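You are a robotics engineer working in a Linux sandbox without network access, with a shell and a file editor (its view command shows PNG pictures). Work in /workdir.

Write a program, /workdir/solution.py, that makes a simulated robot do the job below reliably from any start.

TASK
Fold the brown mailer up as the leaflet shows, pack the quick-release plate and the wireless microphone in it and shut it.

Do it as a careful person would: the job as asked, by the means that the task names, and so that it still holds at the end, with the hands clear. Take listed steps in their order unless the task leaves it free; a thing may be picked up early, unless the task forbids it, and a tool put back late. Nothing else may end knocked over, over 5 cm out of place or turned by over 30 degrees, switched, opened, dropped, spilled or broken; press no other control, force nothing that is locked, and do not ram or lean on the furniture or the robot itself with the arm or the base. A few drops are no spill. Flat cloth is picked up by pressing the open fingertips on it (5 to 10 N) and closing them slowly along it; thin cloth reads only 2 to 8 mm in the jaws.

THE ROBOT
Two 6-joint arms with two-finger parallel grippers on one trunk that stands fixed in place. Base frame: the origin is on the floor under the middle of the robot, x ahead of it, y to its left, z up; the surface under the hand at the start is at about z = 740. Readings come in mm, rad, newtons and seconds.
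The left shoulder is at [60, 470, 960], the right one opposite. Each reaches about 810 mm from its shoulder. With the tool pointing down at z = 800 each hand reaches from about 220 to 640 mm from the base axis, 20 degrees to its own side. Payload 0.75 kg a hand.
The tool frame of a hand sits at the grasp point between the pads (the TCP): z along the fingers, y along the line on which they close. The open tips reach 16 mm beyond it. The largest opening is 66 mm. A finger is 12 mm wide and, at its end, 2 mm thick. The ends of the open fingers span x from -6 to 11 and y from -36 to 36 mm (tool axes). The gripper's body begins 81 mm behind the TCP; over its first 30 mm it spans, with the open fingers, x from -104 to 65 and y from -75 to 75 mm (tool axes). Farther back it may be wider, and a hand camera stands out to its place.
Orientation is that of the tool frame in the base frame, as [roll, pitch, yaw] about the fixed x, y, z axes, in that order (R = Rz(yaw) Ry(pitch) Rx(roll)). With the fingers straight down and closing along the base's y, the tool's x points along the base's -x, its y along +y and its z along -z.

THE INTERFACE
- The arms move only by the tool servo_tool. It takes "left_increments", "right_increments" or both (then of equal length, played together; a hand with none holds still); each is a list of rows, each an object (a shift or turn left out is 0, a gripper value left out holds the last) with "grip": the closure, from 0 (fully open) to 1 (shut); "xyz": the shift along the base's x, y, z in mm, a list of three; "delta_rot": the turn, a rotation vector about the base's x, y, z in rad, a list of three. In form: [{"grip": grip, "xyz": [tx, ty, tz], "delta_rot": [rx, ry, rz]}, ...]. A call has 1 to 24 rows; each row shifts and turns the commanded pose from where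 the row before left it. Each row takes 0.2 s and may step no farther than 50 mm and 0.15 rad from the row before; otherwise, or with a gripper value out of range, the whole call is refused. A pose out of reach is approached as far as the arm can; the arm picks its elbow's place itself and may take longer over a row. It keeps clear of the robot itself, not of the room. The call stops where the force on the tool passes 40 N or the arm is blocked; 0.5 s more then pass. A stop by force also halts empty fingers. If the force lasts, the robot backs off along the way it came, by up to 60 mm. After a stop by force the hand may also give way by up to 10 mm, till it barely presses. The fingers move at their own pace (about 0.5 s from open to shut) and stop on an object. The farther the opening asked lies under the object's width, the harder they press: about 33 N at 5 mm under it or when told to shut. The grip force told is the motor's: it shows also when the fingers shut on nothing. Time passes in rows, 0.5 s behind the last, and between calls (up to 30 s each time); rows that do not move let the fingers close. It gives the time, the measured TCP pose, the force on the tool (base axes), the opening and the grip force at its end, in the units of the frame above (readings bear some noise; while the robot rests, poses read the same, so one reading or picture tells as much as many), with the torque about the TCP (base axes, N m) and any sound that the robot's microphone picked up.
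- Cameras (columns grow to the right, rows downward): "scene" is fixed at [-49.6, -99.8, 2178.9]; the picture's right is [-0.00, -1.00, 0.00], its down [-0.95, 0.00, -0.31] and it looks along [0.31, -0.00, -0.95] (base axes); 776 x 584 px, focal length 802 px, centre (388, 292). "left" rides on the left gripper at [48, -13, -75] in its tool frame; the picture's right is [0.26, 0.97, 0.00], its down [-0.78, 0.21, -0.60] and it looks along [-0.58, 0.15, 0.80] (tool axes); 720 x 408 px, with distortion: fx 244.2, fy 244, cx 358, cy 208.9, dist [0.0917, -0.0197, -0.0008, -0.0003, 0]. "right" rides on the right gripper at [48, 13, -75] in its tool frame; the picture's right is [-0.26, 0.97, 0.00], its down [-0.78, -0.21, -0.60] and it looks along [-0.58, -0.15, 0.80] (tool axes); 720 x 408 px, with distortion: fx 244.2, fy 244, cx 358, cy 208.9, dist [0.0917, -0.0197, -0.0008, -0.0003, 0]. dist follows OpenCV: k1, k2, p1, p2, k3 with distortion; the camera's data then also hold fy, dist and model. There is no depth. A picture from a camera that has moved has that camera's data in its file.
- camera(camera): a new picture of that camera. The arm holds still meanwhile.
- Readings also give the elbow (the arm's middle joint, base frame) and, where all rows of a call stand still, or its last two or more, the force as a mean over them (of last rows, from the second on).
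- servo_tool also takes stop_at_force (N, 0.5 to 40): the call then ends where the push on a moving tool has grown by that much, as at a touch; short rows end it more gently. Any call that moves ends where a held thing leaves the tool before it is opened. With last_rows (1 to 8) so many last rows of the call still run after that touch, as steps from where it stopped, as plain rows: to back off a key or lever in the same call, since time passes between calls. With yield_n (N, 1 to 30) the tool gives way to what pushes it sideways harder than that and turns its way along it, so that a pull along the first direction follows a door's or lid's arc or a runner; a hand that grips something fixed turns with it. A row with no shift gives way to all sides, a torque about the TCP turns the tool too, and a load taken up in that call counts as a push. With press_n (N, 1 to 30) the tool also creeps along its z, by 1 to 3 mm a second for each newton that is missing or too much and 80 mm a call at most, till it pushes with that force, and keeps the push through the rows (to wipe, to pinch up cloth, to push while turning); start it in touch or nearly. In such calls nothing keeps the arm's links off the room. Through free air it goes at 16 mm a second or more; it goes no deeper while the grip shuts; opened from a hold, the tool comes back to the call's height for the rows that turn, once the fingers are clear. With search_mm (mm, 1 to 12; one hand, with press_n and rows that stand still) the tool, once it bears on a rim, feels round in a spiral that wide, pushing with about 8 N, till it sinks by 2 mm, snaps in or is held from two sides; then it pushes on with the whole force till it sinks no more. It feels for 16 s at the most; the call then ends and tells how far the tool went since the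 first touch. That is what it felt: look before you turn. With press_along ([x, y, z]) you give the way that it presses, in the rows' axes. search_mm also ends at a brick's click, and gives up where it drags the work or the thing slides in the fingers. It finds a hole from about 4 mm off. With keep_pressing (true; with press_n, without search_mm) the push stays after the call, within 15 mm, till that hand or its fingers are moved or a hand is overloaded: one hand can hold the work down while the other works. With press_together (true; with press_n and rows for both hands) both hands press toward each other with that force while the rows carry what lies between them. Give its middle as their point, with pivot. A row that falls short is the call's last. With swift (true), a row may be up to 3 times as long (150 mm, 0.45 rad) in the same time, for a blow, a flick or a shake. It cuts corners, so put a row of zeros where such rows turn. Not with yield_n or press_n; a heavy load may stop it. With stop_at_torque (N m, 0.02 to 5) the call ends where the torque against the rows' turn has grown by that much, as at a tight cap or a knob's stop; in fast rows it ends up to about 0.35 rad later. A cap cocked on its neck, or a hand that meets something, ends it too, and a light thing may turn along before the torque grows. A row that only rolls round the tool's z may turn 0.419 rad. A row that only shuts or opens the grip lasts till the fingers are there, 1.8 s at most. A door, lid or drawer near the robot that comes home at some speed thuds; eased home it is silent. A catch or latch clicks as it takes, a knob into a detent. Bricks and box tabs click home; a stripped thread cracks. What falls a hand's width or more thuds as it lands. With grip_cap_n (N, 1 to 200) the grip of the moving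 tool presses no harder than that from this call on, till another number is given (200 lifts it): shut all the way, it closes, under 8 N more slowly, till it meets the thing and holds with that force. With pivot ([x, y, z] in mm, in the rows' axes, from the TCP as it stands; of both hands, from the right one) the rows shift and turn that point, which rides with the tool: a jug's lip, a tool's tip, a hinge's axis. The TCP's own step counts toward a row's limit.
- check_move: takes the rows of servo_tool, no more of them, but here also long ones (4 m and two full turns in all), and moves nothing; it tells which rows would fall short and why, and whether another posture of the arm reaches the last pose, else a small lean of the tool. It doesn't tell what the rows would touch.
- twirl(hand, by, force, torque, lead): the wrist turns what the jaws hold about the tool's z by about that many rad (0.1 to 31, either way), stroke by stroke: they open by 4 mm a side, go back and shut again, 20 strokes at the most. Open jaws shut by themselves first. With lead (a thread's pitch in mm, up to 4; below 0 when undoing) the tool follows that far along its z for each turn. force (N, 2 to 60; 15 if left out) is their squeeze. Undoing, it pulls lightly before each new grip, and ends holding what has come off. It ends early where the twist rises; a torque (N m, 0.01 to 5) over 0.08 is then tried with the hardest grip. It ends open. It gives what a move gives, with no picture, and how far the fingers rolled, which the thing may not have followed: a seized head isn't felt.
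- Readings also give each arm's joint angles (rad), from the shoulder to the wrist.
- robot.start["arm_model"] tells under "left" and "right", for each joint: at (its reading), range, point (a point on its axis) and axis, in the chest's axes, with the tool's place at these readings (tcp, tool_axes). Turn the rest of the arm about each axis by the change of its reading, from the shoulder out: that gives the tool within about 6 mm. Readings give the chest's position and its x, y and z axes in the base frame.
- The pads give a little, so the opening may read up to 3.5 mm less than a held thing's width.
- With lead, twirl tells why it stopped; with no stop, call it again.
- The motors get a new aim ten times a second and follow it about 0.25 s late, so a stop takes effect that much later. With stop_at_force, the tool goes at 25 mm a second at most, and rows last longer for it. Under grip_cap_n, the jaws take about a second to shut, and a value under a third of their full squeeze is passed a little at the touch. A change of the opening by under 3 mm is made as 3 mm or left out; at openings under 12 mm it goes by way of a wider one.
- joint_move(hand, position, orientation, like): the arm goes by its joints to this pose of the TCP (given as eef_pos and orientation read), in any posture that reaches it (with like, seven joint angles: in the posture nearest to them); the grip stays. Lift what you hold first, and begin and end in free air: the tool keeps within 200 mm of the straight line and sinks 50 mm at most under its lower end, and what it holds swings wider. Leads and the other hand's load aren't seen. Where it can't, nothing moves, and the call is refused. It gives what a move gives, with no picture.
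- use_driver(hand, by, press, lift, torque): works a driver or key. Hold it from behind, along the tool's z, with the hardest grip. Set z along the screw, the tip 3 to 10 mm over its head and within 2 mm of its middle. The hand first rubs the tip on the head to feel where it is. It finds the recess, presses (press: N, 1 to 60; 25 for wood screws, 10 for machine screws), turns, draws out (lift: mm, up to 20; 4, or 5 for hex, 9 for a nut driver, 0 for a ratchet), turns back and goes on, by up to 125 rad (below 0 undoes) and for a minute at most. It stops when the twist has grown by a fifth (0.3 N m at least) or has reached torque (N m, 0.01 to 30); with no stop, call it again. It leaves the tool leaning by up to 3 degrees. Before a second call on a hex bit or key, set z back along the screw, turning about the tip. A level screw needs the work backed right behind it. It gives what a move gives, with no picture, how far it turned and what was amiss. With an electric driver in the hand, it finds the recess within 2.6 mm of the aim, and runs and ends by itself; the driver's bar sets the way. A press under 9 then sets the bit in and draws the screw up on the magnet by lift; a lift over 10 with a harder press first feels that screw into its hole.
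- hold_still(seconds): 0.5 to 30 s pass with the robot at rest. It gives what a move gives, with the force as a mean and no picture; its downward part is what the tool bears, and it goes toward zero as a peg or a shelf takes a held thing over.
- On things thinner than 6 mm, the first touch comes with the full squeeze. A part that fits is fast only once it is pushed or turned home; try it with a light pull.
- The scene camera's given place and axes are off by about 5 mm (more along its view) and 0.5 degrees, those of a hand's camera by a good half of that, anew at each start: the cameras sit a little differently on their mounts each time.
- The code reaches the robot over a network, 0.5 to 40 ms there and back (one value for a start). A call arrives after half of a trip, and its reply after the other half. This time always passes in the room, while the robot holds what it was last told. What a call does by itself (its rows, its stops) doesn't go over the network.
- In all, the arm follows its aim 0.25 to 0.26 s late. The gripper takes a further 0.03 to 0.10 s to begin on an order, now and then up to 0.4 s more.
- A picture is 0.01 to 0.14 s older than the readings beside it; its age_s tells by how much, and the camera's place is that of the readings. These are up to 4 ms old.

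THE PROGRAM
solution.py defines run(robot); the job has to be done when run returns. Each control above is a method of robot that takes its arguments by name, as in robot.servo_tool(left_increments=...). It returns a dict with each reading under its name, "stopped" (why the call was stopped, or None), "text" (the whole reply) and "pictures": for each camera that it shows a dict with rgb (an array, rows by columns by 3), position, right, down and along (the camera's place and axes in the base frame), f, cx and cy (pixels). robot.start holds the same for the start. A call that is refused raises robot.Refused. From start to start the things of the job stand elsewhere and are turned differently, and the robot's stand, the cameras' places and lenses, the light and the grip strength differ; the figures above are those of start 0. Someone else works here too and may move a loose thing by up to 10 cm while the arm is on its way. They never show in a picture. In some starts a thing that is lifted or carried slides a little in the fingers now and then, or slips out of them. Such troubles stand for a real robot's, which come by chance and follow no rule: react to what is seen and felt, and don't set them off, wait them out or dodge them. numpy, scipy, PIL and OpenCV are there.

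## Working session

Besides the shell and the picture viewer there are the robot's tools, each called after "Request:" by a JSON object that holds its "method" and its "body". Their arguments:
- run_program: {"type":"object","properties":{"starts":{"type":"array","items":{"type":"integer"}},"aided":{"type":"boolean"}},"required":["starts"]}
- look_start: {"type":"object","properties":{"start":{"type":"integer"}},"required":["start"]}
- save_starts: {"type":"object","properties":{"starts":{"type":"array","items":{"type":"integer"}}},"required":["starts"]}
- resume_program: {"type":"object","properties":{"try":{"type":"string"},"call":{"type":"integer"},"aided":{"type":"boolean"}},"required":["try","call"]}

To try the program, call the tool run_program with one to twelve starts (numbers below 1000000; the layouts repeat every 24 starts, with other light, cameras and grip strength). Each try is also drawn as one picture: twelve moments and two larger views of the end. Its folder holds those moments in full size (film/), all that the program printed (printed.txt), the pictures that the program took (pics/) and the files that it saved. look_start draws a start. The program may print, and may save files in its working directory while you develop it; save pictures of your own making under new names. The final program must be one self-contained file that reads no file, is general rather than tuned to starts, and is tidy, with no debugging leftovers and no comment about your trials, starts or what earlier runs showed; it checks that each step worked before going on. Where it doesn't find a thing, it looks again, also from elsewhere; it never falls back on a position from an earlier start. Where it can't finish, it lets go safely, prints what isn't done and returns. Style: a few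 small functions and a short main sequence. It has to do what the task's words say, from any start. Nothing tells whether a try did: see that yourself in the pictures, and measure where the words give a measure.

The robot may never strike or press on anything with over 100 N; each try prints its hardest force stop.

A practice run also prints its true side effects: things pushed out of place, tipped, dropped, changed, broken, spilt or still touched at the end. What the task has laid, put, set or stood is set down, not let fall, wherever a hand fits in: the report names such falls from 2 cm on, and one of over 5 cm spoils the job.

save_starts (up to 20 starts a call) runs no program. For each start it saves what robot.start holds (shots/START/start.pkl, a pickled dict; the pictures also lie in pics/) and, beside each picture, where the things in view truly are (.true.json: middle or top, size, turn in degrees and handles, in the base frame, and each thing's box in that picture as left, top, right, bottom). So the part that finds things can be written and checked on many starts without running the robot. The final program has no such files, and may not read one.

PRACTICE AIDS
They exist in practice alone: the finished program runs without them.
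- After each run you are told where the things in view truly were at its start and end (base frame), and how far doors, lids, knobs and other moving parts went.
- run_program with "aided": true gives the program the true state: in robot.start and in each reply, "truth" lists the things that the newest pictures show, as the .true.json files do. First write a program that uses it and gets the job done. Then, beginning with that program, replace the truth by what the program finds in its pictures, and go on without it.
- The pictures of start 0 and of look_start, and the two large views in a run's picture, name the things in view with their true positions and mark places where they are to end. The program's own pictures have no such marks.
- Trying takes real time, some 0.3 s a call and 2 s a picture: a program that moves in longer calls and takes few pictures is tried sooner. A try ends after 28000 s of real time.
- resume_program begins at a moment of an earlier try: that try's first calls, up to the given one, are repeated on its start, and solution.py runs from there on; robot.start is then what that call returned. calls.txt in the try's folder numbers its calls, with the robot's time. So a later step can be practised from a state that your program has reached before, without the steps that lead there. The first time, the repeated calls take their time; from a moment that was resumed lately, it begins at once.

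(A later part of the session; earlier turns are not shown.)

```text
truly, at the end (base frame, mm): brown mailer middle [400.0, 2.0, 741.0], turned -92.0 degrees; quick-release plate middle [395.0, 428.0, 748.0], turned 147.0 degrees; brown mailer inside top [404.0, 2.0, 743.0], turned -92.0 degrees; wireless microphone middle [397.0, -433.0, 749.0], turned -148.0 degrees; brown mailer left wall top middle [403.0, 97.0, 805.0], turned to 80.1 degrees (shut 90.0, open 0.0); brown mailer right lid wing middle [462.0, -111.0, 865.0], turned to 0.2 degrees (shut 90.0, open 0.0); brown mailer right wall top middle [398.0, -94.0, 805.0], turned to 79.6 degrees (shut 90.0, open 0.0); brown mailer left lid wing middle [468.0, 110.0, 865.0], turned to 0.6 degrees (shut 90.0, open 0.0); brown mailer left outer wall middle [403.0, 100.0, 773.0], turned to 89.6 degrees (shut 90.0, open 0.0); brown mailer right front ear middle [363.0, -92.0, 772.0], turned to 89.5 degrees (shut 90.0, open 0.0); brown mailer right outer wall middle [397.0, -97.0, 773.0], turned to 89.6 degrees (shut 90.0, open 0.0); brown mailer left inner wall middle [403.0, 93.0, 775.0], turned to 99.2 degrees (shut 90.0, open 0.0); brown mailer right inner wall middle [398.0, -90.0, 775.0], turned to 99.6 degrees (shut 90.0, open 0.0); brown mailer front wall middle [338.0, 3.0, 773.0], turned to 88.8 degrees (shut 90.0, open 0.0); leaflet middle [695.0, -419.0, 873.0], turned -89.0 degrees; brown mailer lid middle [465.0, 0.0, 864.0], turned to -0.5 degrees (shut 90.0, open 0.0)
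truly, parts that move: brown mailer left lid wing turns from 90 (shut) to 0 (open) degrees: 0 at the start, 0 to 0.8 on the way, 0.6 at the end; brown mailer lid turns from 90 (shut) to 0 (open) degrees: -0 at the start, -0.8 to 0.3 on the way, -0.5 at the end; brown mailer left back ear turns from 90 (shut) to 0 (open) degrees: 0 at the start, -17 to 164.8 on the way, 89.5 at the end; brown mailer tuck flap turns from 90 (shut) to 0 (open) degrees: -0 at the start, -0 to 0.3 on the way, 0.2 at the end; brown mailer front wall turns from 90 (shut) to 0 (open) degrees: 0 at the start, -0.7 to 139.2 on the way, 88.8 at the end; brown mailer right front ear turns from 90 (shut) to 0 (open) degrees: -0 at the start, -16.9 to 172 on the way, 89.5 at the end; brown mailer back wall turns from 90 (shut) to 0 (open) degrees: -0 at the start, -0.4 to 138.8 on the way, 88.8 at the end; brown mailer left outer wall turns from 90 (shut) to 0 (open) degrees: 0 at the start, -0.1 to 90.4 on the way, 89.6 at the end

start 91: the program ran to its end; ended at 717 s after 464 calls; force stops 0; side effects: none; picture: runs/084_start91/film.png
truly, at the start (base frame, mm): brown mailer middle [411.0, -49.0, 741.0], turned 138.0 degrees; quick-release plate middle [476.0, 329.0, 748.0], turned 112.0 degrees; brown mailer inside top [409.0, -52.0, 743.0], turned 138.0 degrees; wireless microphone middle [406.0, -409.0, 749.0], turned 137.0 degrees; brown mailer right front ear middle [383.0, 101.0, 741.0], turned to -0.0 degrees (shut 90.0, open 0.0); brown mailer right wall top middle [290.0, 62.0, 741.0], turned to 0.0 degrees (shut 90.0, open 0.0); brown mailer right inner wall middle [264.0, 85.0, 741.0], turned to 0.0 degrees (shut 90.0, open 0.0); brown mailer left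 lid wing middle [368.0, -261.0, 741.0], turned to 0.0 degrees (shut 90.0, open 0.0); brown mailer right outer wall middle [315.0, 38.0, 741.0], turned to 0.0 degrees (shut 90.0, open 0.0); brown mailer left back ear middle [440.0, -199.0, 741.0], turned to 0.0 degrees (shut 90.0, open 0.0); brown mailer lid middle [287.0, -186.0, 741.0], turned to -0.0 degrees (shut 90.0, open 0.0); brown mailer back wall middle [349.0, -118.0, 741.0], turned to -0.0 degrees (shut 90.0, open 0.0); brown mailer right back ear middle [259.0, -34.0, 741.0], turned to 0.0 degrees (shut 90.0, open 0.0); brown mailer front wall middle [474.0, 19.0, 741.0], turned to 0.0 degrees (shut 90.0, open 0.0); brown mailer tuck flap middle [228.0, -250.0, 741.0], turned to -0.0 degrees (shut 90.0, open 0.0); brown mailer left outer wall middle [507.0, -137.0, 741.0], turned to 0.0 degrees (shut 90.0, open 0.0)
truly, at the end (base frame, mm): brown mailer middle [432.0, 4.0, 795.0], turned -89.0 degrees; quick-release plate middle [401.0, 431.0, 748.0], turned 147.0 degrees; wireless microphone middle [407.0, -430.0, 749.0], turned -148.0 degrees; brown mailer left inner wall middle [436.0, 202.0, 799.0], turned to 12.9 degrees (shut 90.0, open 0.0); brown mailer right inner wall middle [444.0, -194.0, 799.0], turned to 12.9 degrees (shut 90.0, open 0.0); brown mailer left wall top middle [430.0, 169.0, 795.0], turned to 1.1 degrees (shut 90.0, open 0.0); brown mailer right wall top middle [437.0, -161.0, 795.0], turned to 1.1 degrees (shut 90.0, open 0.0); brown mailer left outer wall middle [430.0, 134.0, 795.0], turned to 0.8 degrees (shut 90.0, open 0.0); brown mailer right outer wall middle [435.0, -126.0, 795.0], turned to 0.8 degrees (shut 90.0, open 0.0); brown mailer left front ear middle [439.0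, 101.0, 857.0], turned to 86.1 degrees (shut 90.0, open 0.0); brown mailer right front ear middle [443.0, -93.0, 857.0], turned to 85.5 degrees (shut 90.0, open 0.0); brown mailer left back ear middle [492.0, 103.0, 769.0], turned to 83.2 degrees (shut 90.0, open 0.0); brown mailer right back ear middle [496.0, -93.0, 769.0], turned to 83.8 degrees (shut 90.0, open 0.0); brown mailer front wall middle [419.0, 3.0, 873.0], turned to 65.8 degrees (shut 90.0, open 0.0); brown mailer left lid wing middle [585.0, 117.0, 742.0], turned to 0.3 degrees (shut 90.0, open 0.0); brown mailer right lid wing middle [590.0, -104.0, 742.0], turned to 0.3 degrees (shut 90.0, open 0.0)
truly, parts that move: brown mailer right front ear turns from 90 (shut) to 0 (open) degrees: -0 at the start, -16.7 to 168.5 on the way, 85.5 at the end; brown mailer right wall top turns from 90 (shut) to 0 (open) degrees: 0 at the start, -0.3 to 10.8 on the way, 1.1 at the end; brown mailer right inner wall turns from 90 (shut) to 0 (open) degrees: 0 at the start, 0 to 32.5 on the way, 12.9 at the end; brown mailer left lid wing turns from 90 (shut) to 0 (open) degrees: 0 at the start, 0 to 0.3 on the way, 0.3 at the end; brown mailer right outer wall turns from 90 (shut) to 0 (open) degrees: 0 at the start, -0.1 to 0.8 on the way, 0.8 at the end; brown mailer left back ear turns from 90 (shut) to 0 (open) degrees: 0 at the start, -17.2 to 164.9 on the way, 83.2 at the end; brown mailer lid turns from 90 (shut) to 0 (open) degrees: -0 at the start, -0.7 to 0.4 on the way, 0.4 at the end; brown mailer back wall turns from 90 (shut) to 0 (open) degrees: -0 at the start, -0.3 to 138.9 on the way, 59.2 at the end
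FAIL inner the mailer is not to be seen

start 184: the program ran to its end; ended at 831 s after 517 calls; force stops 3, the hardest at 40 N; side effects: none; picture: runs/084_start184/film.png
truly, at the start (base frame, mm): brown mailer middle [349.0, 15.0, 741.0], turned -63.0 degrees; quick-release plate middle [568.0, 308.0, 748.0], turned -68.0 degrees; brown mailer inside top [353.0, 17.0, 743.0], turned -63.0 degrees; wireless microphone middle [546.0, -235.0, 749.0], turned -74.0 degrees; brown mailer left back ear middle [376.0, 166.0, 741.0], turned to 0.0 degrees (shut 90.0, open 0.0); brown mailer left lid wing middle [465.0, 197.0, 741.0], turned to 0.0 degrees (shut 90.0, open 0.0); brown mailer left wall top middle [275.0, 163.0, 741.0], turned to 0.0 degrees (shut 90.0, open 0.0); brown mailer left outer wall middle [291.0, 132.0, 741.0], turned to 0.0 degrees (shut 90.0, open 0.0); brown mailer left inner wall middle [260.0, 193.0, 741.0], turned to 0.0 degrees (shut 90.0, open 0.0); brown mailer lid middle [514.0, 98.0, 741.0], turned to -0.0 degrees (shut 90.0, open 0.0); brown mailer back wall middle [432.0, 57.0, 741.0], turned to -0.0 degrees (shut 90.0, open 0.0); brown mailer right front ear middle [322.0, -135.0, 741.0], turned to -0.0 degrees (shut 90.0, open 0.0); brown mailer front wall middle [266.0, -26.0, 741.0], turned to 0.0 degrees (shut 90.0, open 0.0); brown mailer tuck flap middle [592.0, 138.0, 741.0], turned to -0.0 degrees (shut 90.0, open 0.0); brown mailer right outer wall middle [407.0, -101.0, 741.0], turned to 0.0 degrees (shut 90.0, open 0.0); brown mailer right wall top middle [423.0, -132.0, 741.0], turned to 0.0 degrees (shut 90.0, open 0.0)
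truly, at the end (base frame, mm): brown mailer middle [406.0, 52.0, 741.0], turned -89.0 degrees; quick-release plate middle [393.0, 430.0, 748.0], turned -33.0 degrees; brown mailer inside top [410.0, 53.0, 743.0], turned -89.0 degrees; wireless microphone middle [392.0, -427.0, 749.0], turned 33.0 degrees; brown mailer left wall top middle [403.0, 148.0, 805.0], turned to 80.4 degrees (shut 90.0, open 0.0); brown mailer left lid wing middle [466.0, 164.0, 865.0], turned to 0.2 degrees (shut 90.0, open 0.0); brown mailer left outer wall middle [403.0, 151.0, 773.0], turned to 89.6 degrees (shut 90.0, open 0.0); brown mailer left inner wall middle [403.0, 144.0, 775.0], turned to 98.8 degrees (shut 90.0, open 0.0); brown mailer left back ear middle [438.0, 148.0, 772.0], turned to 89.5 degrees (shut 90.0, open 0.0); brown mailer front wall middle [344.0, 51.0, 773.0], turned to 89.0 degrees (shut 90.0, open 0.0); brown mailer lid middle [469.0, 54.0, 864.0], turned to -0.9 degrees (shut 90.0, open 0.0); brown mailer right wall top middle [408.0, -43.0, 805.0], turned to 81.8 degrees (shut 90.0, open 0.0); brown mailer right front ear middle [374.0, -44.0, 772.0], turned to 89.5 degrees (shut 90.0, open 0.0); brown mailer right lid wing middle [472.0, -56.0, 865.0], turned to 0.7 degrees (shut 90.0, open 0.0); brown mailer right outer wall middle [408.0, -46.0, 773.0], turned to 89.6 degrees (shut 90.0, open 0.0); brown mailer tuck flap middle [471.0, 54.0, 952.0], turned to -0.0 degrees (shut 90.0, open 0.0)
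truly, parts that move: brown mailer left back ear turns from 90 (shut) to 0 (open) degrees: 0 at the start, -17 to 165.4 on the way, 89.5 at the end; brown mailer left lid wing turns from 90 (shut) to 0 (open) degrees: 0 at the start, 0 to 0.2 on the way, 0.2 at the end; brown mailer left wall top turns from 90 (shut) to 0 (open) degrees: 0 at the start, 0 to 98.3 on the way, 80.4 at the end; brown mailer left outer wall turns from 90 (shut) to 0 (open) degrees: 0 at the start, -0.1 to 90.4 on the way, 89.6 at the end; brown mailer left inner wall turns from 90 (shut) to 0 (open) degrees: 0 at the start, 0 to 109.8 on the way, 98.8 at the end; brown mailer lid turns from 90 (shut) to 0 (open) degrees: -0 at the start, -0.9 to 0.7 on the way, -0.9 at the end; brown mailer back wall turns from 90 (shut) to 0 (open) degrees: -0 at the start, -0.3 to 138.1 on the way, 89.5 at the end; brown mailer right front ear turns from 90 (shut) to 0 (open) degrees: -0 at the start, -16.6 to 172 on the way, 89.5 at the end
Backing off: stopped in row 4 (left hand): the force on the tool passed its limit at 40 N (the readings are from after the stop); the commanded pose is now the measured one
Backing off: stopped in row 6 (left hand): the force on the tool passed its limit at 40 N (the readings are from after the stop); the commanded pose is now the measured one
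Backing off: stopped in row 6 (left hand): the force on the tool passed its limit at 40 N (the readings are from after the stop); the commanded pose is now the measured one

start 194: the program ran to its end; ended at 707 s after 436 calls; force stops 0; side effects: none; picture: runs/084_start194/film.png
truly, at the start (base frame, mm): brown mailer middle [321.0, -17.0, 741.0], turned -107.0 degrees; quick-release plate middle [441.0, 317.0, 748.0], turned -82.0 degrees; brown mailer inside top [325.0, -18.0, 743.0], turned -107.0 degrees; wireless microphone middle [457.0, -281.0, 749.0], turned 89.0 degrees; brown mailer right back ear middle [372.0, -161.0, 741.0], turned to 0.0 degrees (shut 90.0, open 0.0); brown mailer left outer wall middle [360.0, 107.0, 741.0], turned to 0.0 degrees (shut 90.0, open 0.0); brown mailer left wall top middle [371.0, 141.0, 741.0], turned to 0.0 degrees (shut 90.0, open 0.0); brown mailer left front ear middle [271.0, 128.0, 741.0], turned to -0.0 degrees (shut 90.0, open 0.0); brown mailer left inner wall middle [381.0, 173.0, 741.0], turned to 0.0 degrees (shut 90.0, open 0.0); brown mailer right wall top middle [272.0, -174.0, 741.0], turned to 0.0 degrees (shut 90.0, open 0.0); brown mailer right outer wall middle [282.0, -141.0, 741.0], turned to 0.0 degrees (shut 90.0, open 0.0); brown mailer right lid wing middle [465.0, -178.0, 741.0], turned to 0.0 degrees (shut 90.0, open 0.0); brown mailer right inner wall middle [261.0, -207.0, 741.0], turned to 0.0 degrees (shut 90.0, open 0.0); brown mailer left back ear middle [445.0, 73.0, 741.0], turned to 0.0 degrees (shut 90.0, open 0.0); brown mailer front wall middle [233.0, 11.0, 741.0], turned to 0.0 degrees (shut 90.0, open 0.0); brown mailer back wall middle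 [410.0, -45.0, 741.0], turned to -0.0 degrees (shut 90.0, open 0.0)
truly, at the end (base frame, mm): brown mailer middle [397.0, -2.0, 741.0], turned -90.0 degrees; quick-release plate middle [391.0, 432.0, 748.0], turned 148.0 degrees; brown mailer inside top [401.0, -2.0, 743.0], turned -90.0 degrees; wireless microphone middle [401.0, -436.0, 749.0], turned -147.0 degrees; brown mailer right wall top middle [396.0, -97.0, 805.0], turned to 80.3 degrees (shut 90.0, open 0.0); brown mailer right lid wing middle [460.0, -113.0, 865.0], turned to 0.1 degrees (shut 90.0, open 0.0); brown mailer right front ear middle [362.0, -97.0, 772.0], turned to 89.5 degrees (shut 90.0, open 0.0); brown mailer left wall top middle [397.0, 93.0, 805.0], turned to 81.3 degrees (shut 90.0, open 0.0); brown mailer left lid wing middle [461.0, 108.0, 865.0], turned to 0.4 degrees (shut 90.0, open 0.0); brown mailer right outer wall middle [396.0, -101.0, 773.0], turned to 89.6 degrees (shut 90.0, open 0.0); brown mailer left outer wall middle [397.0, 96.0, 773.0], turned to 89.6 degrees (shut 90.0, open 0.0); brown mailer right inner wall middle [396.0, -94.0, 775.0], turned to 98.9 degrees (shut 90.0, open 0.0); brown mailer left inner wall middle [397.0, 89.0, 775.0], turned to 98.0 degrees (shut 90.0, open 0.0); brown mailer right back ear middle [431.0, -97.0, 772.0], turned to 89.5 degrees (shut 90.0, open 0.0); brown mailer front wall middle [335.0, -2.0, 773.0], turned to 88.9 degrees (shut 90.0, open 0.0); brown mailer lid middle [460.0, -2.0, 864.0], turned to -0.6 degrees (shut 90.0, open 0.0)
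truly, parts that move: brown mailer right back ear turns from 90 (shut) to 0 (open) degrees: 0 at the start, -16.6 to 165 on the way, 89.5 at the end; brown mailer left outer wall turns from 90 (shut) to 0 (open) degrees: 0 at the start, -0.1 to 90.4 on the way, 89.6 at the end; brown mailer left wall top turns from 90 (shut) to 0 (open) degrees: 0 at the start, 0 to 98.2 on the way, 81.3 at the end; brown mailer left front ear turns from 90 (shut) to 0 (open) degrees: -0 at the start, -15.9 to 170.4 on the way, 89.5 at the end; brown mailer left inner wall turns from 90 (shut) to 0 (open) degrees: 0 at the start, 0 to 109.9 on the way, 98 at the end; brown mailer right wall top turns from 90 (shut) to 0 (open) degrees: 0 at the start, 0 to 98.3 on the way, 80.3 at the end; brown mailer right outer wall turns from 90 (shut) to 0 (open) degrees: 0 at the start, -0.1 to 94.8 on the way, 89.6 at the end; brown mailer right lid wing turns from 90 (shut) to 0 (open) degrees: 0 at the start, 0 to 0.2 on the way, 0.1 at the end

start 195: the program ran to its end; ended at 744 s after 514 calls; force stops 0; side effects: none; picture: runs/084_start195/film.png
truly, at the start (base frame, mm): brown mailer middle [323.0, -104.0, 741.0], turned -87.0 degrees; quick-release plate middle [510.0, 250.0, 748.0], turned -156.0 degrees; brown mailer inside top [327.0, -104.0, 743.0], turned -87.0 degrees; wireless microphone middle [474.0, -288.0, 749.0], turned -92.0 degrees; brown mailer right back ear middle [421.0, -221.0, 741.0], turned to 0.0 degrees (shut 90.0, open 0.0); brown mailer right inner wall middle [333.0, -303.0, 741.0], turned to 0.0 degrees (shut 90.0, open 0.0); brown mailer right wall top middle [331.0, -268.0, 741.0], turned to 0.0 degrees (shut 90.0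, open 0.0); brown mailer right outer wall middle [330.0, -234.0, 741.0], turned to 0.0 degrees (shut 90.0, open 0.0); brown mailer right lid wing middle [514.0, -204.0, 741.0], turned to 0.0 degrees (shut 90.0, open 0.0); brown mailer left inner wall middle [312.0, 95.0, 741.0], turned to 0.0 degrees (shut 90.0, open 0.0); brown mailer left wall top middle [314.0, 61.0, 741.0], turned to 0.0 degrees (shut 90.0, open 0.0); brown mailer left outer wall middle [316.0, 26.0, 741.0], turned to 0.0 degrees (shut 90.0, open 0.0); brown mailer left back ear middle [408.0, 23.0, 741.0], turned to 0.0 degrees (shut 90.0, open 0.0); leaflet middle [701.0, -414.0, 873.0], turned -96.0 degrees; brown mailer left front ear middle [224.0, 14.0, 741.0], turned to -0.0 degrees (shut 90.0, open 0.0); brown mailer left lid wing middle [502.0, 17.0, 741.0], turned to 0.0 degrees (shut 90.0, open 0.0)
truly, at the end (base frame, mm): brown mailer middle [408.0, -8.0, 741.0], turned -92.0 degrees; quick-release plate middle [406.0, 423.0, 748.0], turned 147.0 degrees; brown mailer inside top [412.0, -8.0, 743.0], turned -92.0 degrees; wireless microphone middle [404.0, -431.0, 749.0], turned 33.0 degrees; brown mailer right wall top middle [405.0, -103.0, 805.0], turned to 81.0 degrees (shut 90.0, open 0.0); brown mailer right lid wing middle [467.0, -120.0, 865.0], turned to 0.1 degrees (shut 90.0, open 0.0); brown mailer right front ear middle [370.0, -102.0, 772.0], turned to 89.5 degrees (shut 90.0, open 0.0); brown mailer right outer wall middle [405.0, -106.0, 773.0], turned to 89.6 degrees (shut 90.0, open 0.0); brown mailer right inner wall middle [405.0, -99.0, 775.0], turned to 98.2 degrees (shut 90.0, open 0.0); brown mailer left wall top middle [411.0, 87.0, 805.0], turned to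 79.4 degrees (shut 90.0, open 0.0); brown mailer left lid wing middle [473.0, 101.0, 865.0], turned to 0.6 degrees (shut 90.0, open 0.0); brown mailer left outer wall middle [411.0, 90.0, 773.0], turned to 89.6 degrees (shut 90.0, open 0.0); brown mailer left inner wall middle [410.0, 83.0, 775.0], turned to 99.9 degrees (shut 90.0, open 0.0); brown mailer front wall middle [346.0, -6.0, 773.0], turned to 89.0 degrees (shut 90.0, open 0.0); brown mailer lid middle [470.0, -10.0, 864.0], turned to -0.7 degrees (shut 90.0, open 0.0); leaflet middle [701.0, -414.0, 873.0], turned -96.0 degrees
truly, parts that move: brown mailer right back ear turns from 90 (shut) to 0 (open) degrees: 0 at the start, -17.5 to 163.6 on the way, 89.6 at the end; brown mailer right inner wall turns from 90 (shut) to 0 (open) degrees: 0 at the start, 0 to 107.3 on the way, 98.2 at the end; brown mailer right wall top turns from 90 (shut) to 0 (open) degrees: 0 at the start, 0 to 97.9 on the way, 81 at the end; brown mailer right outer wall turns from 90 (shut) to 0 (open) degrees: 0 at the start, -0.2 to 95.6 on the way, 89.6 at the end; brown mailer right lid wing turns from 90 (shut) to 0 (open) degrees: 0 at the start, 0 to 0.1 on the way, 0.1 at the end; brown mailer left inner wall turns from 90 (shut) to 0 (open) degrees: 0 at the start, -0.4 to 111 on the way, 99.9 at the end; brown mailer left wall top turns from 90 (shut) to 0 (open) degrees: 0 at the start, -0.2 to 94.1 on the way, 79.4 at the end; brown mailer left outer wall turns from 90 (shut) to 0 (open) degrees: 0 at the start, -0.1 to 90.4 on the way, 89.6 at the end
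Backing off: the item is not in the fingers

start 196: the program ran to its end; ended at 580 s after 371 calls; force stops 0; side effects: none; picture: runs/084_start196/film.png
truly, at the start (base frame, mm): brown mailer middle [281.0, -4.0, 741.0], turned -73.0 degrees; quick-release plate middle [632.0, 256.0, 748.0], turned 3.0 degrees; brown mailer inside top [285.0, -3.0, 743.0], turned -73.0 degrees; wireless microphone middle [381.0, -326.0, 749.0], turned -113.0 degrees; brown mailer left lid wing middle [428.0, 155.0, 741.0], turned to 0.0 degrees (shut 90.0, open 0.0); brown mailer left back ear middle [334.0, 139.0, 741.0], turned to 0.0 degrees (shut 90.0, open 0.0); brown mailer right inner wall middle [338.0, -195.0, 741.0], turned to 0.0 degrees (shut 90.0, open 0.0); brown mailer right wall top middle [329.0, -162.0, 741.0], turned to 0.0 degrees (shut 90.0, open 0.0); brown mailer right outer wall middle [319.0, -129.0, 741.0], turned to 0.0 degrees (shut 90.0, open 0.0); brown mailer lid middle [458.0, 49.0, 741.0], turned to -0.0 degrees (shut 90.0, open 0.0); brown mailer right back ear middle [404.0, -95.0, 741.0], turned to 0.0 degrees (shut 90.0, open 0.0); brown mailer left wall top middle [234.0, 154.0, 741.0], turned to 0.0 degrees (shut 90.0, open 0.0); brown mailer left outer wall middle [244.0, 120.0, 741.0], turned to 0.0 degrees (shut 90.0, open 0.0); brown mailer back wall middle [371.0, 23.0, 741.0], turned to -0.0 degrees (shut 90.0, open 0.0); brown mailer left inner wall middle [224.0, 187.0, 741.0], turned to 0.0 degrees (shut 90.0, open 0.0); brown mailer tuck flap middle [542.0, 74.0, 741.0], turned to -0.0 degrees (shut 90.0, open 0.0)
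truly, at the end (base frame, mm): brown mailer middle [425.0, 1.0, 795.0], turned -91.0 degrees; quick-release plate middle [395.0, 432.0, 748.0], turned -32.0 degrees; wireless microphone middle [397.0, -427.0, 749.0], turned -147.0 degrees; brown mailer left inner wall middle [431.0, 200.0, 797.0], turned to 7.1 degrees (shut 90.0, open 0.0); brown mailer right inner wall middle [427.0, -198.0, 797.0], turned to 6.8 degrees (shut 90.0, open 0.0); brown mailer left wall top middle [427.0, 166.0, 795.0], turned to 0.8 degrees (shut 90.0, open 0.0); brown mailer right wall top middle [424.0, -164.0, 795.0], turned to 0.7 degrees (shut 90.0, open 0.0); brown mailer left outer wall middle [426.0, 131.0, 795.0], turned to 0.4 degrees (shut 90.0, open 0.0); brown mailer right outer wall middle [424.0, -129.0, 795.0], turned to 0.1 degrees (shut 90.0, open 0.0); brown mailer left front ear middle [434.0, 98.0, 857.0], turned to 86.6 degrees (shut 90.0, open 0.0); brown mailer right front ear middle [433.0, -96.0, 857.0], turned to 86.6 degrees (shut 90.0, open 0.0); brown mailer left back ear middle [487.0, 98.0, 769.0], turned to 83.6 degrees (shut 90.0, open 0.0); brown mailer right back ear middle [486.0, -98.0, 769.0], turned to 83.3 degrees (shut 90.0, open 0.0); brown mailer front wall middle [412.0, 1.0, 873.0], turned to 65.6 degrees (shut 90.0, open 0.0); brown mailer right lid wing middle [579.0, -111.0, 742.0], turned to 0.1 degrees (shut 90.0, open 0.0); brown mailer left lid wing middle [581.0, 110.0, 742.0], turned to 0.2 degrees (shut 90.0, open 0.0)
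truly, parts that move: brown mailer left lid wing turns from 90 (shut) to 0 (open) degrees: 0 at the start, 0 to 0.2 on the way, 0.2 at the end; brown mailer left back ear turns from 90 (shut) to 0 (open) degrees: 0 at the start, -17.5 to 165.8 on the way, 83.6 at the end; brown mailer right inner wall turns from 90 (shut) to 0 (open) degrees: 0 at the start, 0 to 22.2 on the way, 6.8 at the end; brown mailer right wall top turns from 90 (shut) to 0 (open) degrees: 0 at the start, 0 to 13.7 on the way, 0.7 at the end; brown mailer right outer wall turns from 90 (shut) to 0 (open) degrees: 0 at the start, -0.1 to 0.7 on the way, 0.1 at the end; brown mailer lid turns from 90 (shut) to 0 (open) degrees: -0 at the start, -0.6 to 0.2 on the way, -0.4 at the end; brown mailer right back ear turns from 90 (shut) to 0 (open) degrees: 0 at the start, -16.6 to 165.1 on the way, 83.3 at the end; brown mailer left wall top turns from 90 (shut) to 0 (open) degrees: 0 at the start, 0 to 13.7 on the way, 0.8 at the end
FAIL inner the mailer is not to be seen

start 197: the program ran to its end; ended at 603 s after 391 calls; force stops 0; side effects: none; picture: runs/084_start197/film.png
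truly, at the start (base frame, mm): brown mailer middle [357.0, 32.0, 741.0], turned -96.0 degrees; quick-release plate middle [603.0, 225.0, 748.0], turned 65.0 degrees; brown mailer inside top [361.0, 32.0, 743.0], turned -96.0 degrees; wireless microphone middle [421.0, -225.0, 749.0], turned 139.0 degrees; brown mailer right inner wall middle [336.0, -166.0, 741.0], turned to 0.0 degrees (shut 90.0, open 0.0); brown mailer right wall top middle [340.0, -132.0, 741.0], turned to 0.0 degrees (shut 90.0, open 0.0); brown mailer right outer wall middle [343.0, -97.0, 741.0], turned to 0.0 degrees (shut 90.0, open 0.0); brown mailer right front ear middle [253.0, -80.0, 741.0], turned to -0.0 degrees (shut 90.0, open 0.0); brown mailer right back ear middle [435.0, -99.0, 741.0], turned to 0.0 degrees (shut 90.0, open 0.0); brown mailer front wall middle [265.0, 42.0, 741.0], turned to 0.0 degrees (shut 90.0, open 0.0); brown mailer back wall middle [450.0, 22.0, 741.0], turned to -0.0 degrees (shut 90.0, open 0.0); brown mailer right lid wing middle [530.0, -97.0, 741.0], turned to 0.0 degrees (shut 90.0, open 0.0); brown mailer lid middle [540.0, 13.0, 741.0], turned to -0.0 degrees (shut 90.0, open 0.0); brown mailer left outer wall middle [371.0, 161.0, 741.0], turned to 0.0 degrees (shut 90.0, open 0.0); brown mailer left front ear middle [279.0, 164.0, 741.0], turned to -0.0 degrees (shut 90.0, open 0.0); folded teal t-shirt middle [328.0, 1059.0, 771.0], turned -89.0 degrees
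truly, at the end (base frame, mm): brown mailer middle [415.0, -1.0, 790.0], turned -92.0 degrees; quick-release plate middle [390.0, 423.0, 748.0], turned -32.0 degrees; wireless microphone middle [399.0, -438.0, 749.0], turned -147.0 degrees; brown mailer right inner wall middle [411.0, -200.0, 791.0], turned to 4.7 degrees (shut 90.0, open 0.0); brown mailer left inner wall middle [425.0, 197.0, 792.0], turned to 6.7 degrees (shut 90.0, open 0.0); brown mailer right wall top middle [410.0, -166.0, 790.0], turned to 0.2 degrees (shut 90.0, open 0.0); brown mailer left wall top middle [421.0, 164.0, 790.0], turned to 0.1 degrees (shut 90.0, open 0.0); brown mailer right outer wall middle [411.0, -131.0, 790.0], turned to -0.0 degrees (shut 90.0, open 0.0); brown mailer left outer wall middle [420.0, 129.0, 790.0], turned to 0.0 degrees (shut 90.0, open 0.0); brown mailer right front ear middle [411.0, -98.0, 853.0], turned to 85.8 degrees (shut 90.0, open 0.0); brown mailer left front ear middle [417.0, 95.0, 853.0], turned to 86.5 degrees (shut 90.0, open 0.0); brown mailer right back ear middle [477.0, -102.0, 773.0], turned to 83.2 degrees (shut 90.0, open 0.0); brown mailer left back ear middle [484.0, 95.0, 773.0], turned to 82.9 degrees (shut 90.0, open 0.0); brown mailer front wall middle [390.0, 0.0, 866.0], turned to 64.7 degrees (shut 90.0, open 0.0); brown mailer right lid wing middle [573.0, -117.0, 757.0], turned to 0.9 degrees (shut 90.0, open 0.0); brown mailer left lid wing middle [581.0, 104.0, 757.0], turned to 0.3 degrees (shut 90.0, open 0.0)
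truly, parts that move: brown mailer right inner wall turns from 90 (shut) to 0 (open) degrees: 0 at the start, 0 to 19.1 on the way, 4.7 at the end; brown mailer right wall top turns from 90 (shut) to 0 (open) degrees: 0 at the start, -0.3 to 13.2 on the way, 0.2 at the end; brown mailer right outer wall turns from 90 (shut) to 0 (open) degrees: 0 at the start, -0.1 to 1.6 on the way, -0 at the end; brown mailer right front ear turns from 90 (shut) to 0 (open) degrees: -0 at the start, -16.6 to 169.3 on the way, 85.8 at the end; brown mailer right back ear turns from 90 (shut) to 0 (open) degrees: 0 at the start, -16.6 to 164.5 on the way, 83.2 at the end; brown mailer front wall turns from 90 (shut) to 0 (open) degrees: 0 at the start, 0 to 139.3 on the way, 64.7 at the end; brown mailer back wall turns from 90 (shut) to 0 (open) degrees: -0 at the start, -0.3 to 139.1 on the way, 57.7 at the end; brown mailer right lid wing turns from 90 (shut) to 0 (open) degrees: 0 at the start, 0 to 1 on the way, 0.9 at the end
FAIL inner the mailer is not to be seen

start 198: the program ran to its end; ended at 1223 s after 679 calls; force stops 0; side effects: none; picture: runs/084_start198/film.png
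truly, at the start (base frame, mm): brown mailer middle [397.0, 168.0, 741.0], turned -79.0 degrees; quick-release plate middle [612.0, 410.0, 748.0], turned 121.0 degrees; brown mailer inside top [401.0, 169.0, 743.0], turned -79.0 degrees; wireless microphone middle [491.0, -298.0, 749.0], turned 47.0 degrees; brown mailer left wall top middle [365.0, 330.0, 741.0], turned to 0.0 degrees (shut 90.0, open 0.0); brown mailer left inner wall middle [359.0, 364.0, 741.0], turned to 0.0 degrees (shut 90.0, open 0.0); brown mailer left outer wall middle [372.0, 296.0, 741.0], turned to 0.0 degrees (shut 90.0, open 0.0); brown mailer left front ear middle [284.0, 271.0, 741.0], turned to -0.0 degrees (shut 90.0, open 0.0); brown mailer left back ear middle [464.0, 306.0, 741.0], turned to 0.0 degrees (shut 90.0, open 0.0); brown mailer front wall middle [306.0, 150.0, 741.0], turned to 0.0 degrees (shut 90.0, open 0.0); brown mailer right front ear middle [331.0, 30.0, 741.0], turned to -0.0 degrees (shut 90.0, open 0.0); brown mailer back wall middle [489.0, 186.0, 741.0], turned to -0.0 degrees (shut 90.0, open 0.0); brown mailer left lid wing middle [558.0, 313.0, 741.0], turned to 0.0 degrees (shut 90.0, open 0.0); brown mailer right inner wall middle [436.0, -27.0, 741.0], turned to 0.0 degrees (shut 90.0, open 0.0); brown mailer right wall top middle [429.0, 7.0, 741.0], turned to 0.0 degrees (shut 90.0, open 0.0); brown mailer right outer wall middle [423.0, 41.0, 741.0], turned to 0.0 degrees (shut 90.0, open 0.0)
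truly, at the end (base frame, mm): brown mailer middle [405.0, 21.0, 741.0], turned -88.0 degrees; quick-release plate middle [395.0, 422.0, 748.0], turned 142.0 degrees; brown mailer inside top [409.0, 21.0, 743.0], turned -88.0 degrees; wireless microphone middle [391.0, -430.0, 749.0], turned 32.0 degrees; brown mailer left wall top middle [400.0, 160.0, 793.0], turned to 34.3 degrees (shut 90.0, open 0.0); brown mailer left inner wall middle [401.0, 131.0, 807.0], turned to 76.1 degrees (shut 90.0, open 0.0); brown mailer left outer wall middle [401.0, 139.0, 766.0], turned to 50.2 degrees (shut 90.0, open 0.0); brown mailer left lid wing middle [464.0, 133.0, 865.0], turned to 0.2 degrees (shut 90.0, open 0.0); brown mailer left front ear middle [367.0, 116.0, 772.0], turned to 86.2 degrees (shut 90.0, open 0.0); brown mailer left back ear middle [436.0, 118.0, 772.0], turned to 86.3 degrees (shut 90.0, open 0.0); brown mailer right wall top middle [408.0, -75.0, 805.0], turned to 81.9 degrees (shut 90.0, open 0.0); brown mailer right front ear middle [374.0, -76.0, 772.0], turned to 89.5 degrees (shut 90.0, open 0.0); brown mailer right lid wing middle [471.0, -88.0, 865.0], turned to 0.2 degrees (shut 90.0, open 0.0); brown mailer right outer wall middle [408.0, -78.0, 773.0], turned to 89.6 degrees (shut 90.0, open 0.0); brown mailer right inner wall middle [408.0, -71.0, 774.0], turned to 97.3 degrees (shut 90.0, open 0.0); brown mailer front wall middle [343.0, 19.0, 773.0], turned to 89.0 degrees (shut 90.0, open 0.0)
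truly, parts that move: brown mailer left wall top turns from 90 (shut) to 0 (open) degrees: 0 at the start, -1 to 60.6 on the way, 34.3 at the end; brown mailer left inner wall turns from 90 (shut) to 0 (open) degrees: 0 at the start, 0 to 139 on the way, 76.1 at the end; brown mailer left outer wall turns from 90 (shut) to 0 (open) degrees: 0 at the start, -0.1 to 90.5 on the way, 50.2 at the end; brown mailer left front ear turns from 90 (shut) to 0 (open) degrees: -0 at the start, -15.6 to 170.3 on the way, 86.2 at the end; brown mailer left back ear turns from 90 (shut) to 0 (open) degrees: 0 at the start, -17.3 to 164.8 on the way, 86.3 at the end; brown mailer front wall turns from 90 (shut) to 0 (open) degrees: 0 at the start, -0.8 to 139.2 on the way, 89 at the end; brown mailer right front ear turns from 90 (shut) to 0 (open) degrees: -0 at the start, -17.8 to 170.4 on the way, 89.5 at the end; brown mailer back wall turns from 90 (shut) to 0 (open) degrees: -0 at the start, -0.3 to 139.1 on the way, 89.3 at the end
Backing off: the side has not rolled over
Backing off: the side has not rolled over
FAIL lockL the side does not lock

start 199: the program ran to its end; ended at 708 s after 437 calls; force stops 0; side effects: none; picture: runs/084_start199/film.png
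truly, at the start (base frame, mm): brown mailer middle [300.0, -24.0, 741.0], turned -102.0 degrees; quick-release plate middle [489.0, 365.0, 748.0], turned -31.0 degrees; brown mailer inside top [304.0, -25.0, 743.0], turned -102.0 degrees; wireless microphone middle [382.0, -278.0, 749.0], turned 32.0 degrees; brown mailer left inner wall middle [342.0, 170.0, 741.0], turned to 0.0 degrees (shut 90.0, open 0.0); brown mailer left wall top middle [335.0, 137.0, 741.0], turned to 0.0 degrees (shut 90.0, open 0.0); brown mailer left outer wall middle [327.0, 103.0, 741.0], turned to 0.0 degrees (shut 90.0, open 0.0); brown mailer left back ear middle [415.0, 76.0, 741.0], turned to 0.0 degrees (shut 90.0, open 0.0); brown mailer left front ear middle [236.0, 115.0, 741.0], turned to -0.0 degrees (shut 90.0, open 0.0); brown mailer left lid wing middle [504.0, 44.0, 741.0], turned to 0.0 degrees (shut 90.0, open 0.0); brown mailer right outer wall middle [272.0, -151.0, 741.0], turned to 0.0 degrees (shut 90.0, open 0.0); brown mailer right wall top middle [265.0, -186.0, 741.0], turned to 0.0 degrees (shut 90.0, open 0.0); brown mailer right back ear middle [364.0, -163.0, 741.0], turned to 0.0 degrees (shut 90.0, open 0.0); brown mailer back wall middle [391.0, -44.0, 741.0], turned to -0.0 degrees (shut 90.0, open 0.0); brown mailer right inner wall middle [258.0, -219.0, 741.0], turned to 0.0 degrees (shut 90.0, open 0.0); brown mailer right front ear middle [184.0, -125.0, 741.0], turned to -0.0 degrees (shut 90.0, open 0.0)
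truly, at the end (base frame, mm): brown mailer middle [394.0, 0.0, 741.0], turned -90.0 degrees; quick-release plate middle [391.0, 429.0, 748.0], turned -33.0 degrees; brown mailer inside top [398.0, 0.0, 743.0], turned -90.0 degrees; wireless microphone middle [389.0, -427.0, 749.0], turned 34.0 degrees; brown mailer right wall top middle [394.0, -95.0, 805.0], turned to 80.7 degrees (shut 90.0, open 0.0); brown mailer left wall top middle [393.0, 95.0, 805.0], turned to 79.9 degrees (shut 90.0, open 0.0); brown mailer left lid wing middle [458.0, 111.0, 865.0], turned to 0.1 degrees (shut 90.0, open 0.0); brown mailer right lid wing middle [459.0, -110.0, 865.0], turned to 0.3 degrees (shut 90.0, open 0.0); brown mailer right front ear middle [360.0, -95.0, 772.0], turned to 89.5 degrees (shut 90.0, open 0.0); brown mailer right outer wall middle [394.0, -99.0, 773.0], turned to 89.6 degrees (shut 90.0, open 0.0); brown mailer left outer wall middle [393.0, 98.0, 773.0], turned to 89.6 degrees (shut 90.0, open 0.0); brown mailer right inner wall middle [394.0, -92.0, 775.0], turned to 98.6 degrees (shut 90.0, open 0.0); brown mailer left inner wall middle [393.0, 91.0, 775.0], turned to 99.3 degrees (shut 90.0, open 0.0); leaflet middle [677.0, -273.0, 873.0], turned -106.0 degrees; brown mailer front wall middle [332.0, -1.0, 773.0], turned to 89.0 degrees (shut 90.0, open 0.0); brown mailer lid middle [458.0, 0.0, 864.0], turned to -0.8 degrees (shut 90.0, open 0.0)
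truly, parts that move: brown mailer left inner wall turns from 90 (shut) to 0 (open) degrees: 0 at the start, 0 to 111.3 on the way, 99.3 at the end; brown mailer left wall top turns from 90 (shut) to 0 (open) degrees: 0 at the start, 0 to 99.2 on the way, 79.9 at the end; brown mailer left outer wall turns from 90 (shut) to 0 (open) degrees: 0 at the start, -0.2 to 90.4 on the way, 89.6 at the end; brown mailer left back ear turns from 90 (shut) to 0 (open) degrees: 0 at the start, -17.9 to 163.1 on the way, 89.5 at the end; brown mailer left front ear turns from 90 (shut) to 0 (open) degrees: -0 at the start, -15.5 to 171.5 on the way, 89.5 at the end; brown mailer left lid wing turns from 90 (shut) to 0 (open) degrees: 0 at the start, 0 to 0.1 on the way, 0.1 at the end; brown mailer right outer wall turns from 90 (shut) to 0 (open) degrees: 0 at the start, -0.1 to 98.4 on the way, 89.6 at the end; brown mailer right wall top turns from 90 (shut) to 0 (open) degrees: 0 at the start, 0 to 98.2 on the way, 80.7 at the end

start 200: the program ran to its end; ended at 782 s after 507 calls; force stops 0; side effects: none; picture: runs/084_start200/film.png
truly, at the start (base frame, mm): brown mailer middle [442.0, -37.0, 741.0], turned 134.0 degrees; quick-release plate middle [502.0, 281.0, 748.0], turned 161.0 degrees; brown mailer inside top [440.0, -40.0, 743.0], turned 134.0 degrees; wireless microphone middle [451.0, -497.0, 749.0], turned -141.0 degrees; brown mailer left lid wing middle [386.0, -245.0, 741.0], turned to 0.0 degrees (shut 90.0, open 0.0); brown mailer right wall top middle [328.0, 82.0, 741.0], turned to 0.0 degrees (shut 90.0, open 0.0); brown mailer right outer wall middle [352.0, 57.0, 741.0], turned to 0.0 degrees (shut 90.0, open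 0.0); brown mailer lid middle [310.0, -165.0, 741.0], turned to -0.0 degrees (shut 90.0, open 0.0); brown mailer right inner wall middle [304.0, 106.0, 741.0], turned to 0.0 degrees (shut 90.0, open 0.0); brown mailer tuck flap middle [247.0, -226.0, 741.0], turned to -0.0 degrees (shut 90.0, open 0.0); brown mailer right front ear middle [423.0, 115.0, 741.0], turned to -0.0 degrees (shut 90.0, open 0.0); brown mailer left back ear middle [462.0, -189.0, 741.0], turned to 0.0 degrees (shut 90.0, open 0.0); brown mailer right back ear middle [291.0, -13.0, 741.0], turned to 0.0 degrees (shut 90.0, open 0.0); brown mailer back wall middle [375.0, -102.0, 741.0], turned to -0.0 degrees (shut 90.0, open 0.0); brown mailer front wall middle [509.0, 28.0, 741.0], turned to 0.0 degrees (shut 90.0, open 0.0); brown mailer right lid wing middle [232.0, -87.0, 741.0], turned to 0.0 degrees (shut 90.0, open 0.0)
truly, at the end (base frame, mm): brown mailer middle [400.0, -1.0, 741.0], turned -92.0 degrees; quick-release plate middle [401.0, 424.0, 748.0], turned 147.0 degrees; brown mailer inside top [404.0, -1.0, 743.0], turned -92.0 degrees; wireless microphone middle [400.0, -439.0, 749.0], turned -148.0 degrees; brown mailer right lid wing middle [460.0, -114.0, 865.0], turned to 0.2 degrees (shut 90.0, open 0.0); brown mailer right wall top middle [396.0, -96.0, 805.0], turned to 80.5 degrees (shut 90.0, open 0.0); brown mailer right front ear middle [362.0, -95.0, 772.0], turned to 89.5 degrees (shut 90.0, open 0.0); brown mailer left wall top middle [403.0, 94.0, 805.0], turned to 79.8 degrees (shut 90.0, open 0.0); brown mailer right outer wall middle [396.0, -100.0, 773.0], turned to 89.6 degrees (shut 90.0, open 0.0); brown mailer left lid wing middle [467.0, 107.0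, 865.0], turned to 1.1 degrees (shut 90.0, open 0.0); brown mailer left outer wall middle [403.0, 97.0, 773.0], turned to 89.6 degrees (shut 90.0, open 0.0); brown mailer right inner wall middle [396.0, -93.0, 775.0], turned to 98.8 degrees (shut 90.0, open 0.0); brown mailer left inner wall middle [403.0, 90.0, 775.0], turned to 99.4 degrees (shut 90.0, open 0.0); brown mailer right back ear middle [431.0, -97.0, 772.0], turned to 89.5 degrees (shut 90.0, open 0.0); brown mailer left back ear middle [438.0, 93.0, 772.0], turned to 89.5 degrees (shut 90.0, open 0.0); brown mailer front wall middle [338.0, 1.0, 773.0], turned to 88.9 degrees (shut 90.0, open 0.0)
truly, parts that move: brown mailer left lid wing turns from 90 (shut) to 0 (open) degrees: 0 at the start, 0 to 1.4 on the way, 1.1 at the end; brown mailer right wall top turns from 90 (shut) to 0 (open) degrees: 0 at the start, -0.2 to 95.8 on the way, 80.5 at the end; brown mailer right outer wall turns from 90 (shut) to 0 (open) degrees: 0 at the start, -0.1 to 92.6 on the way, 89.6 at the end; brown mailer lid turns from 90 (shut) to 0 (open) degrees: -0 at the start, -0.9 to 0.7 on the way, -0.8 at the end; brown mailer right inner wall turns from 90 (shut) to 0 (open) degrees: 0 at the start, 0 to 110.7 on the way, 98.8 at the end; brown mailer tuck flap turns from 90 (shut) to 0 (open) degrees: -0 at the start, -0 to 0.3 on the way, 0.2 at the end; brown mailer right front ear turns from 90 (shut) to 0 (open) degrees: -0 at the start, -16.6 to 171.9 on the way, 89.5 at the end; brown mailer left back ear turns from 90 (shut) to 0 (open) degrees: 0 at the start, -16.5 to 165 on the way, 89.5 at the end
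```

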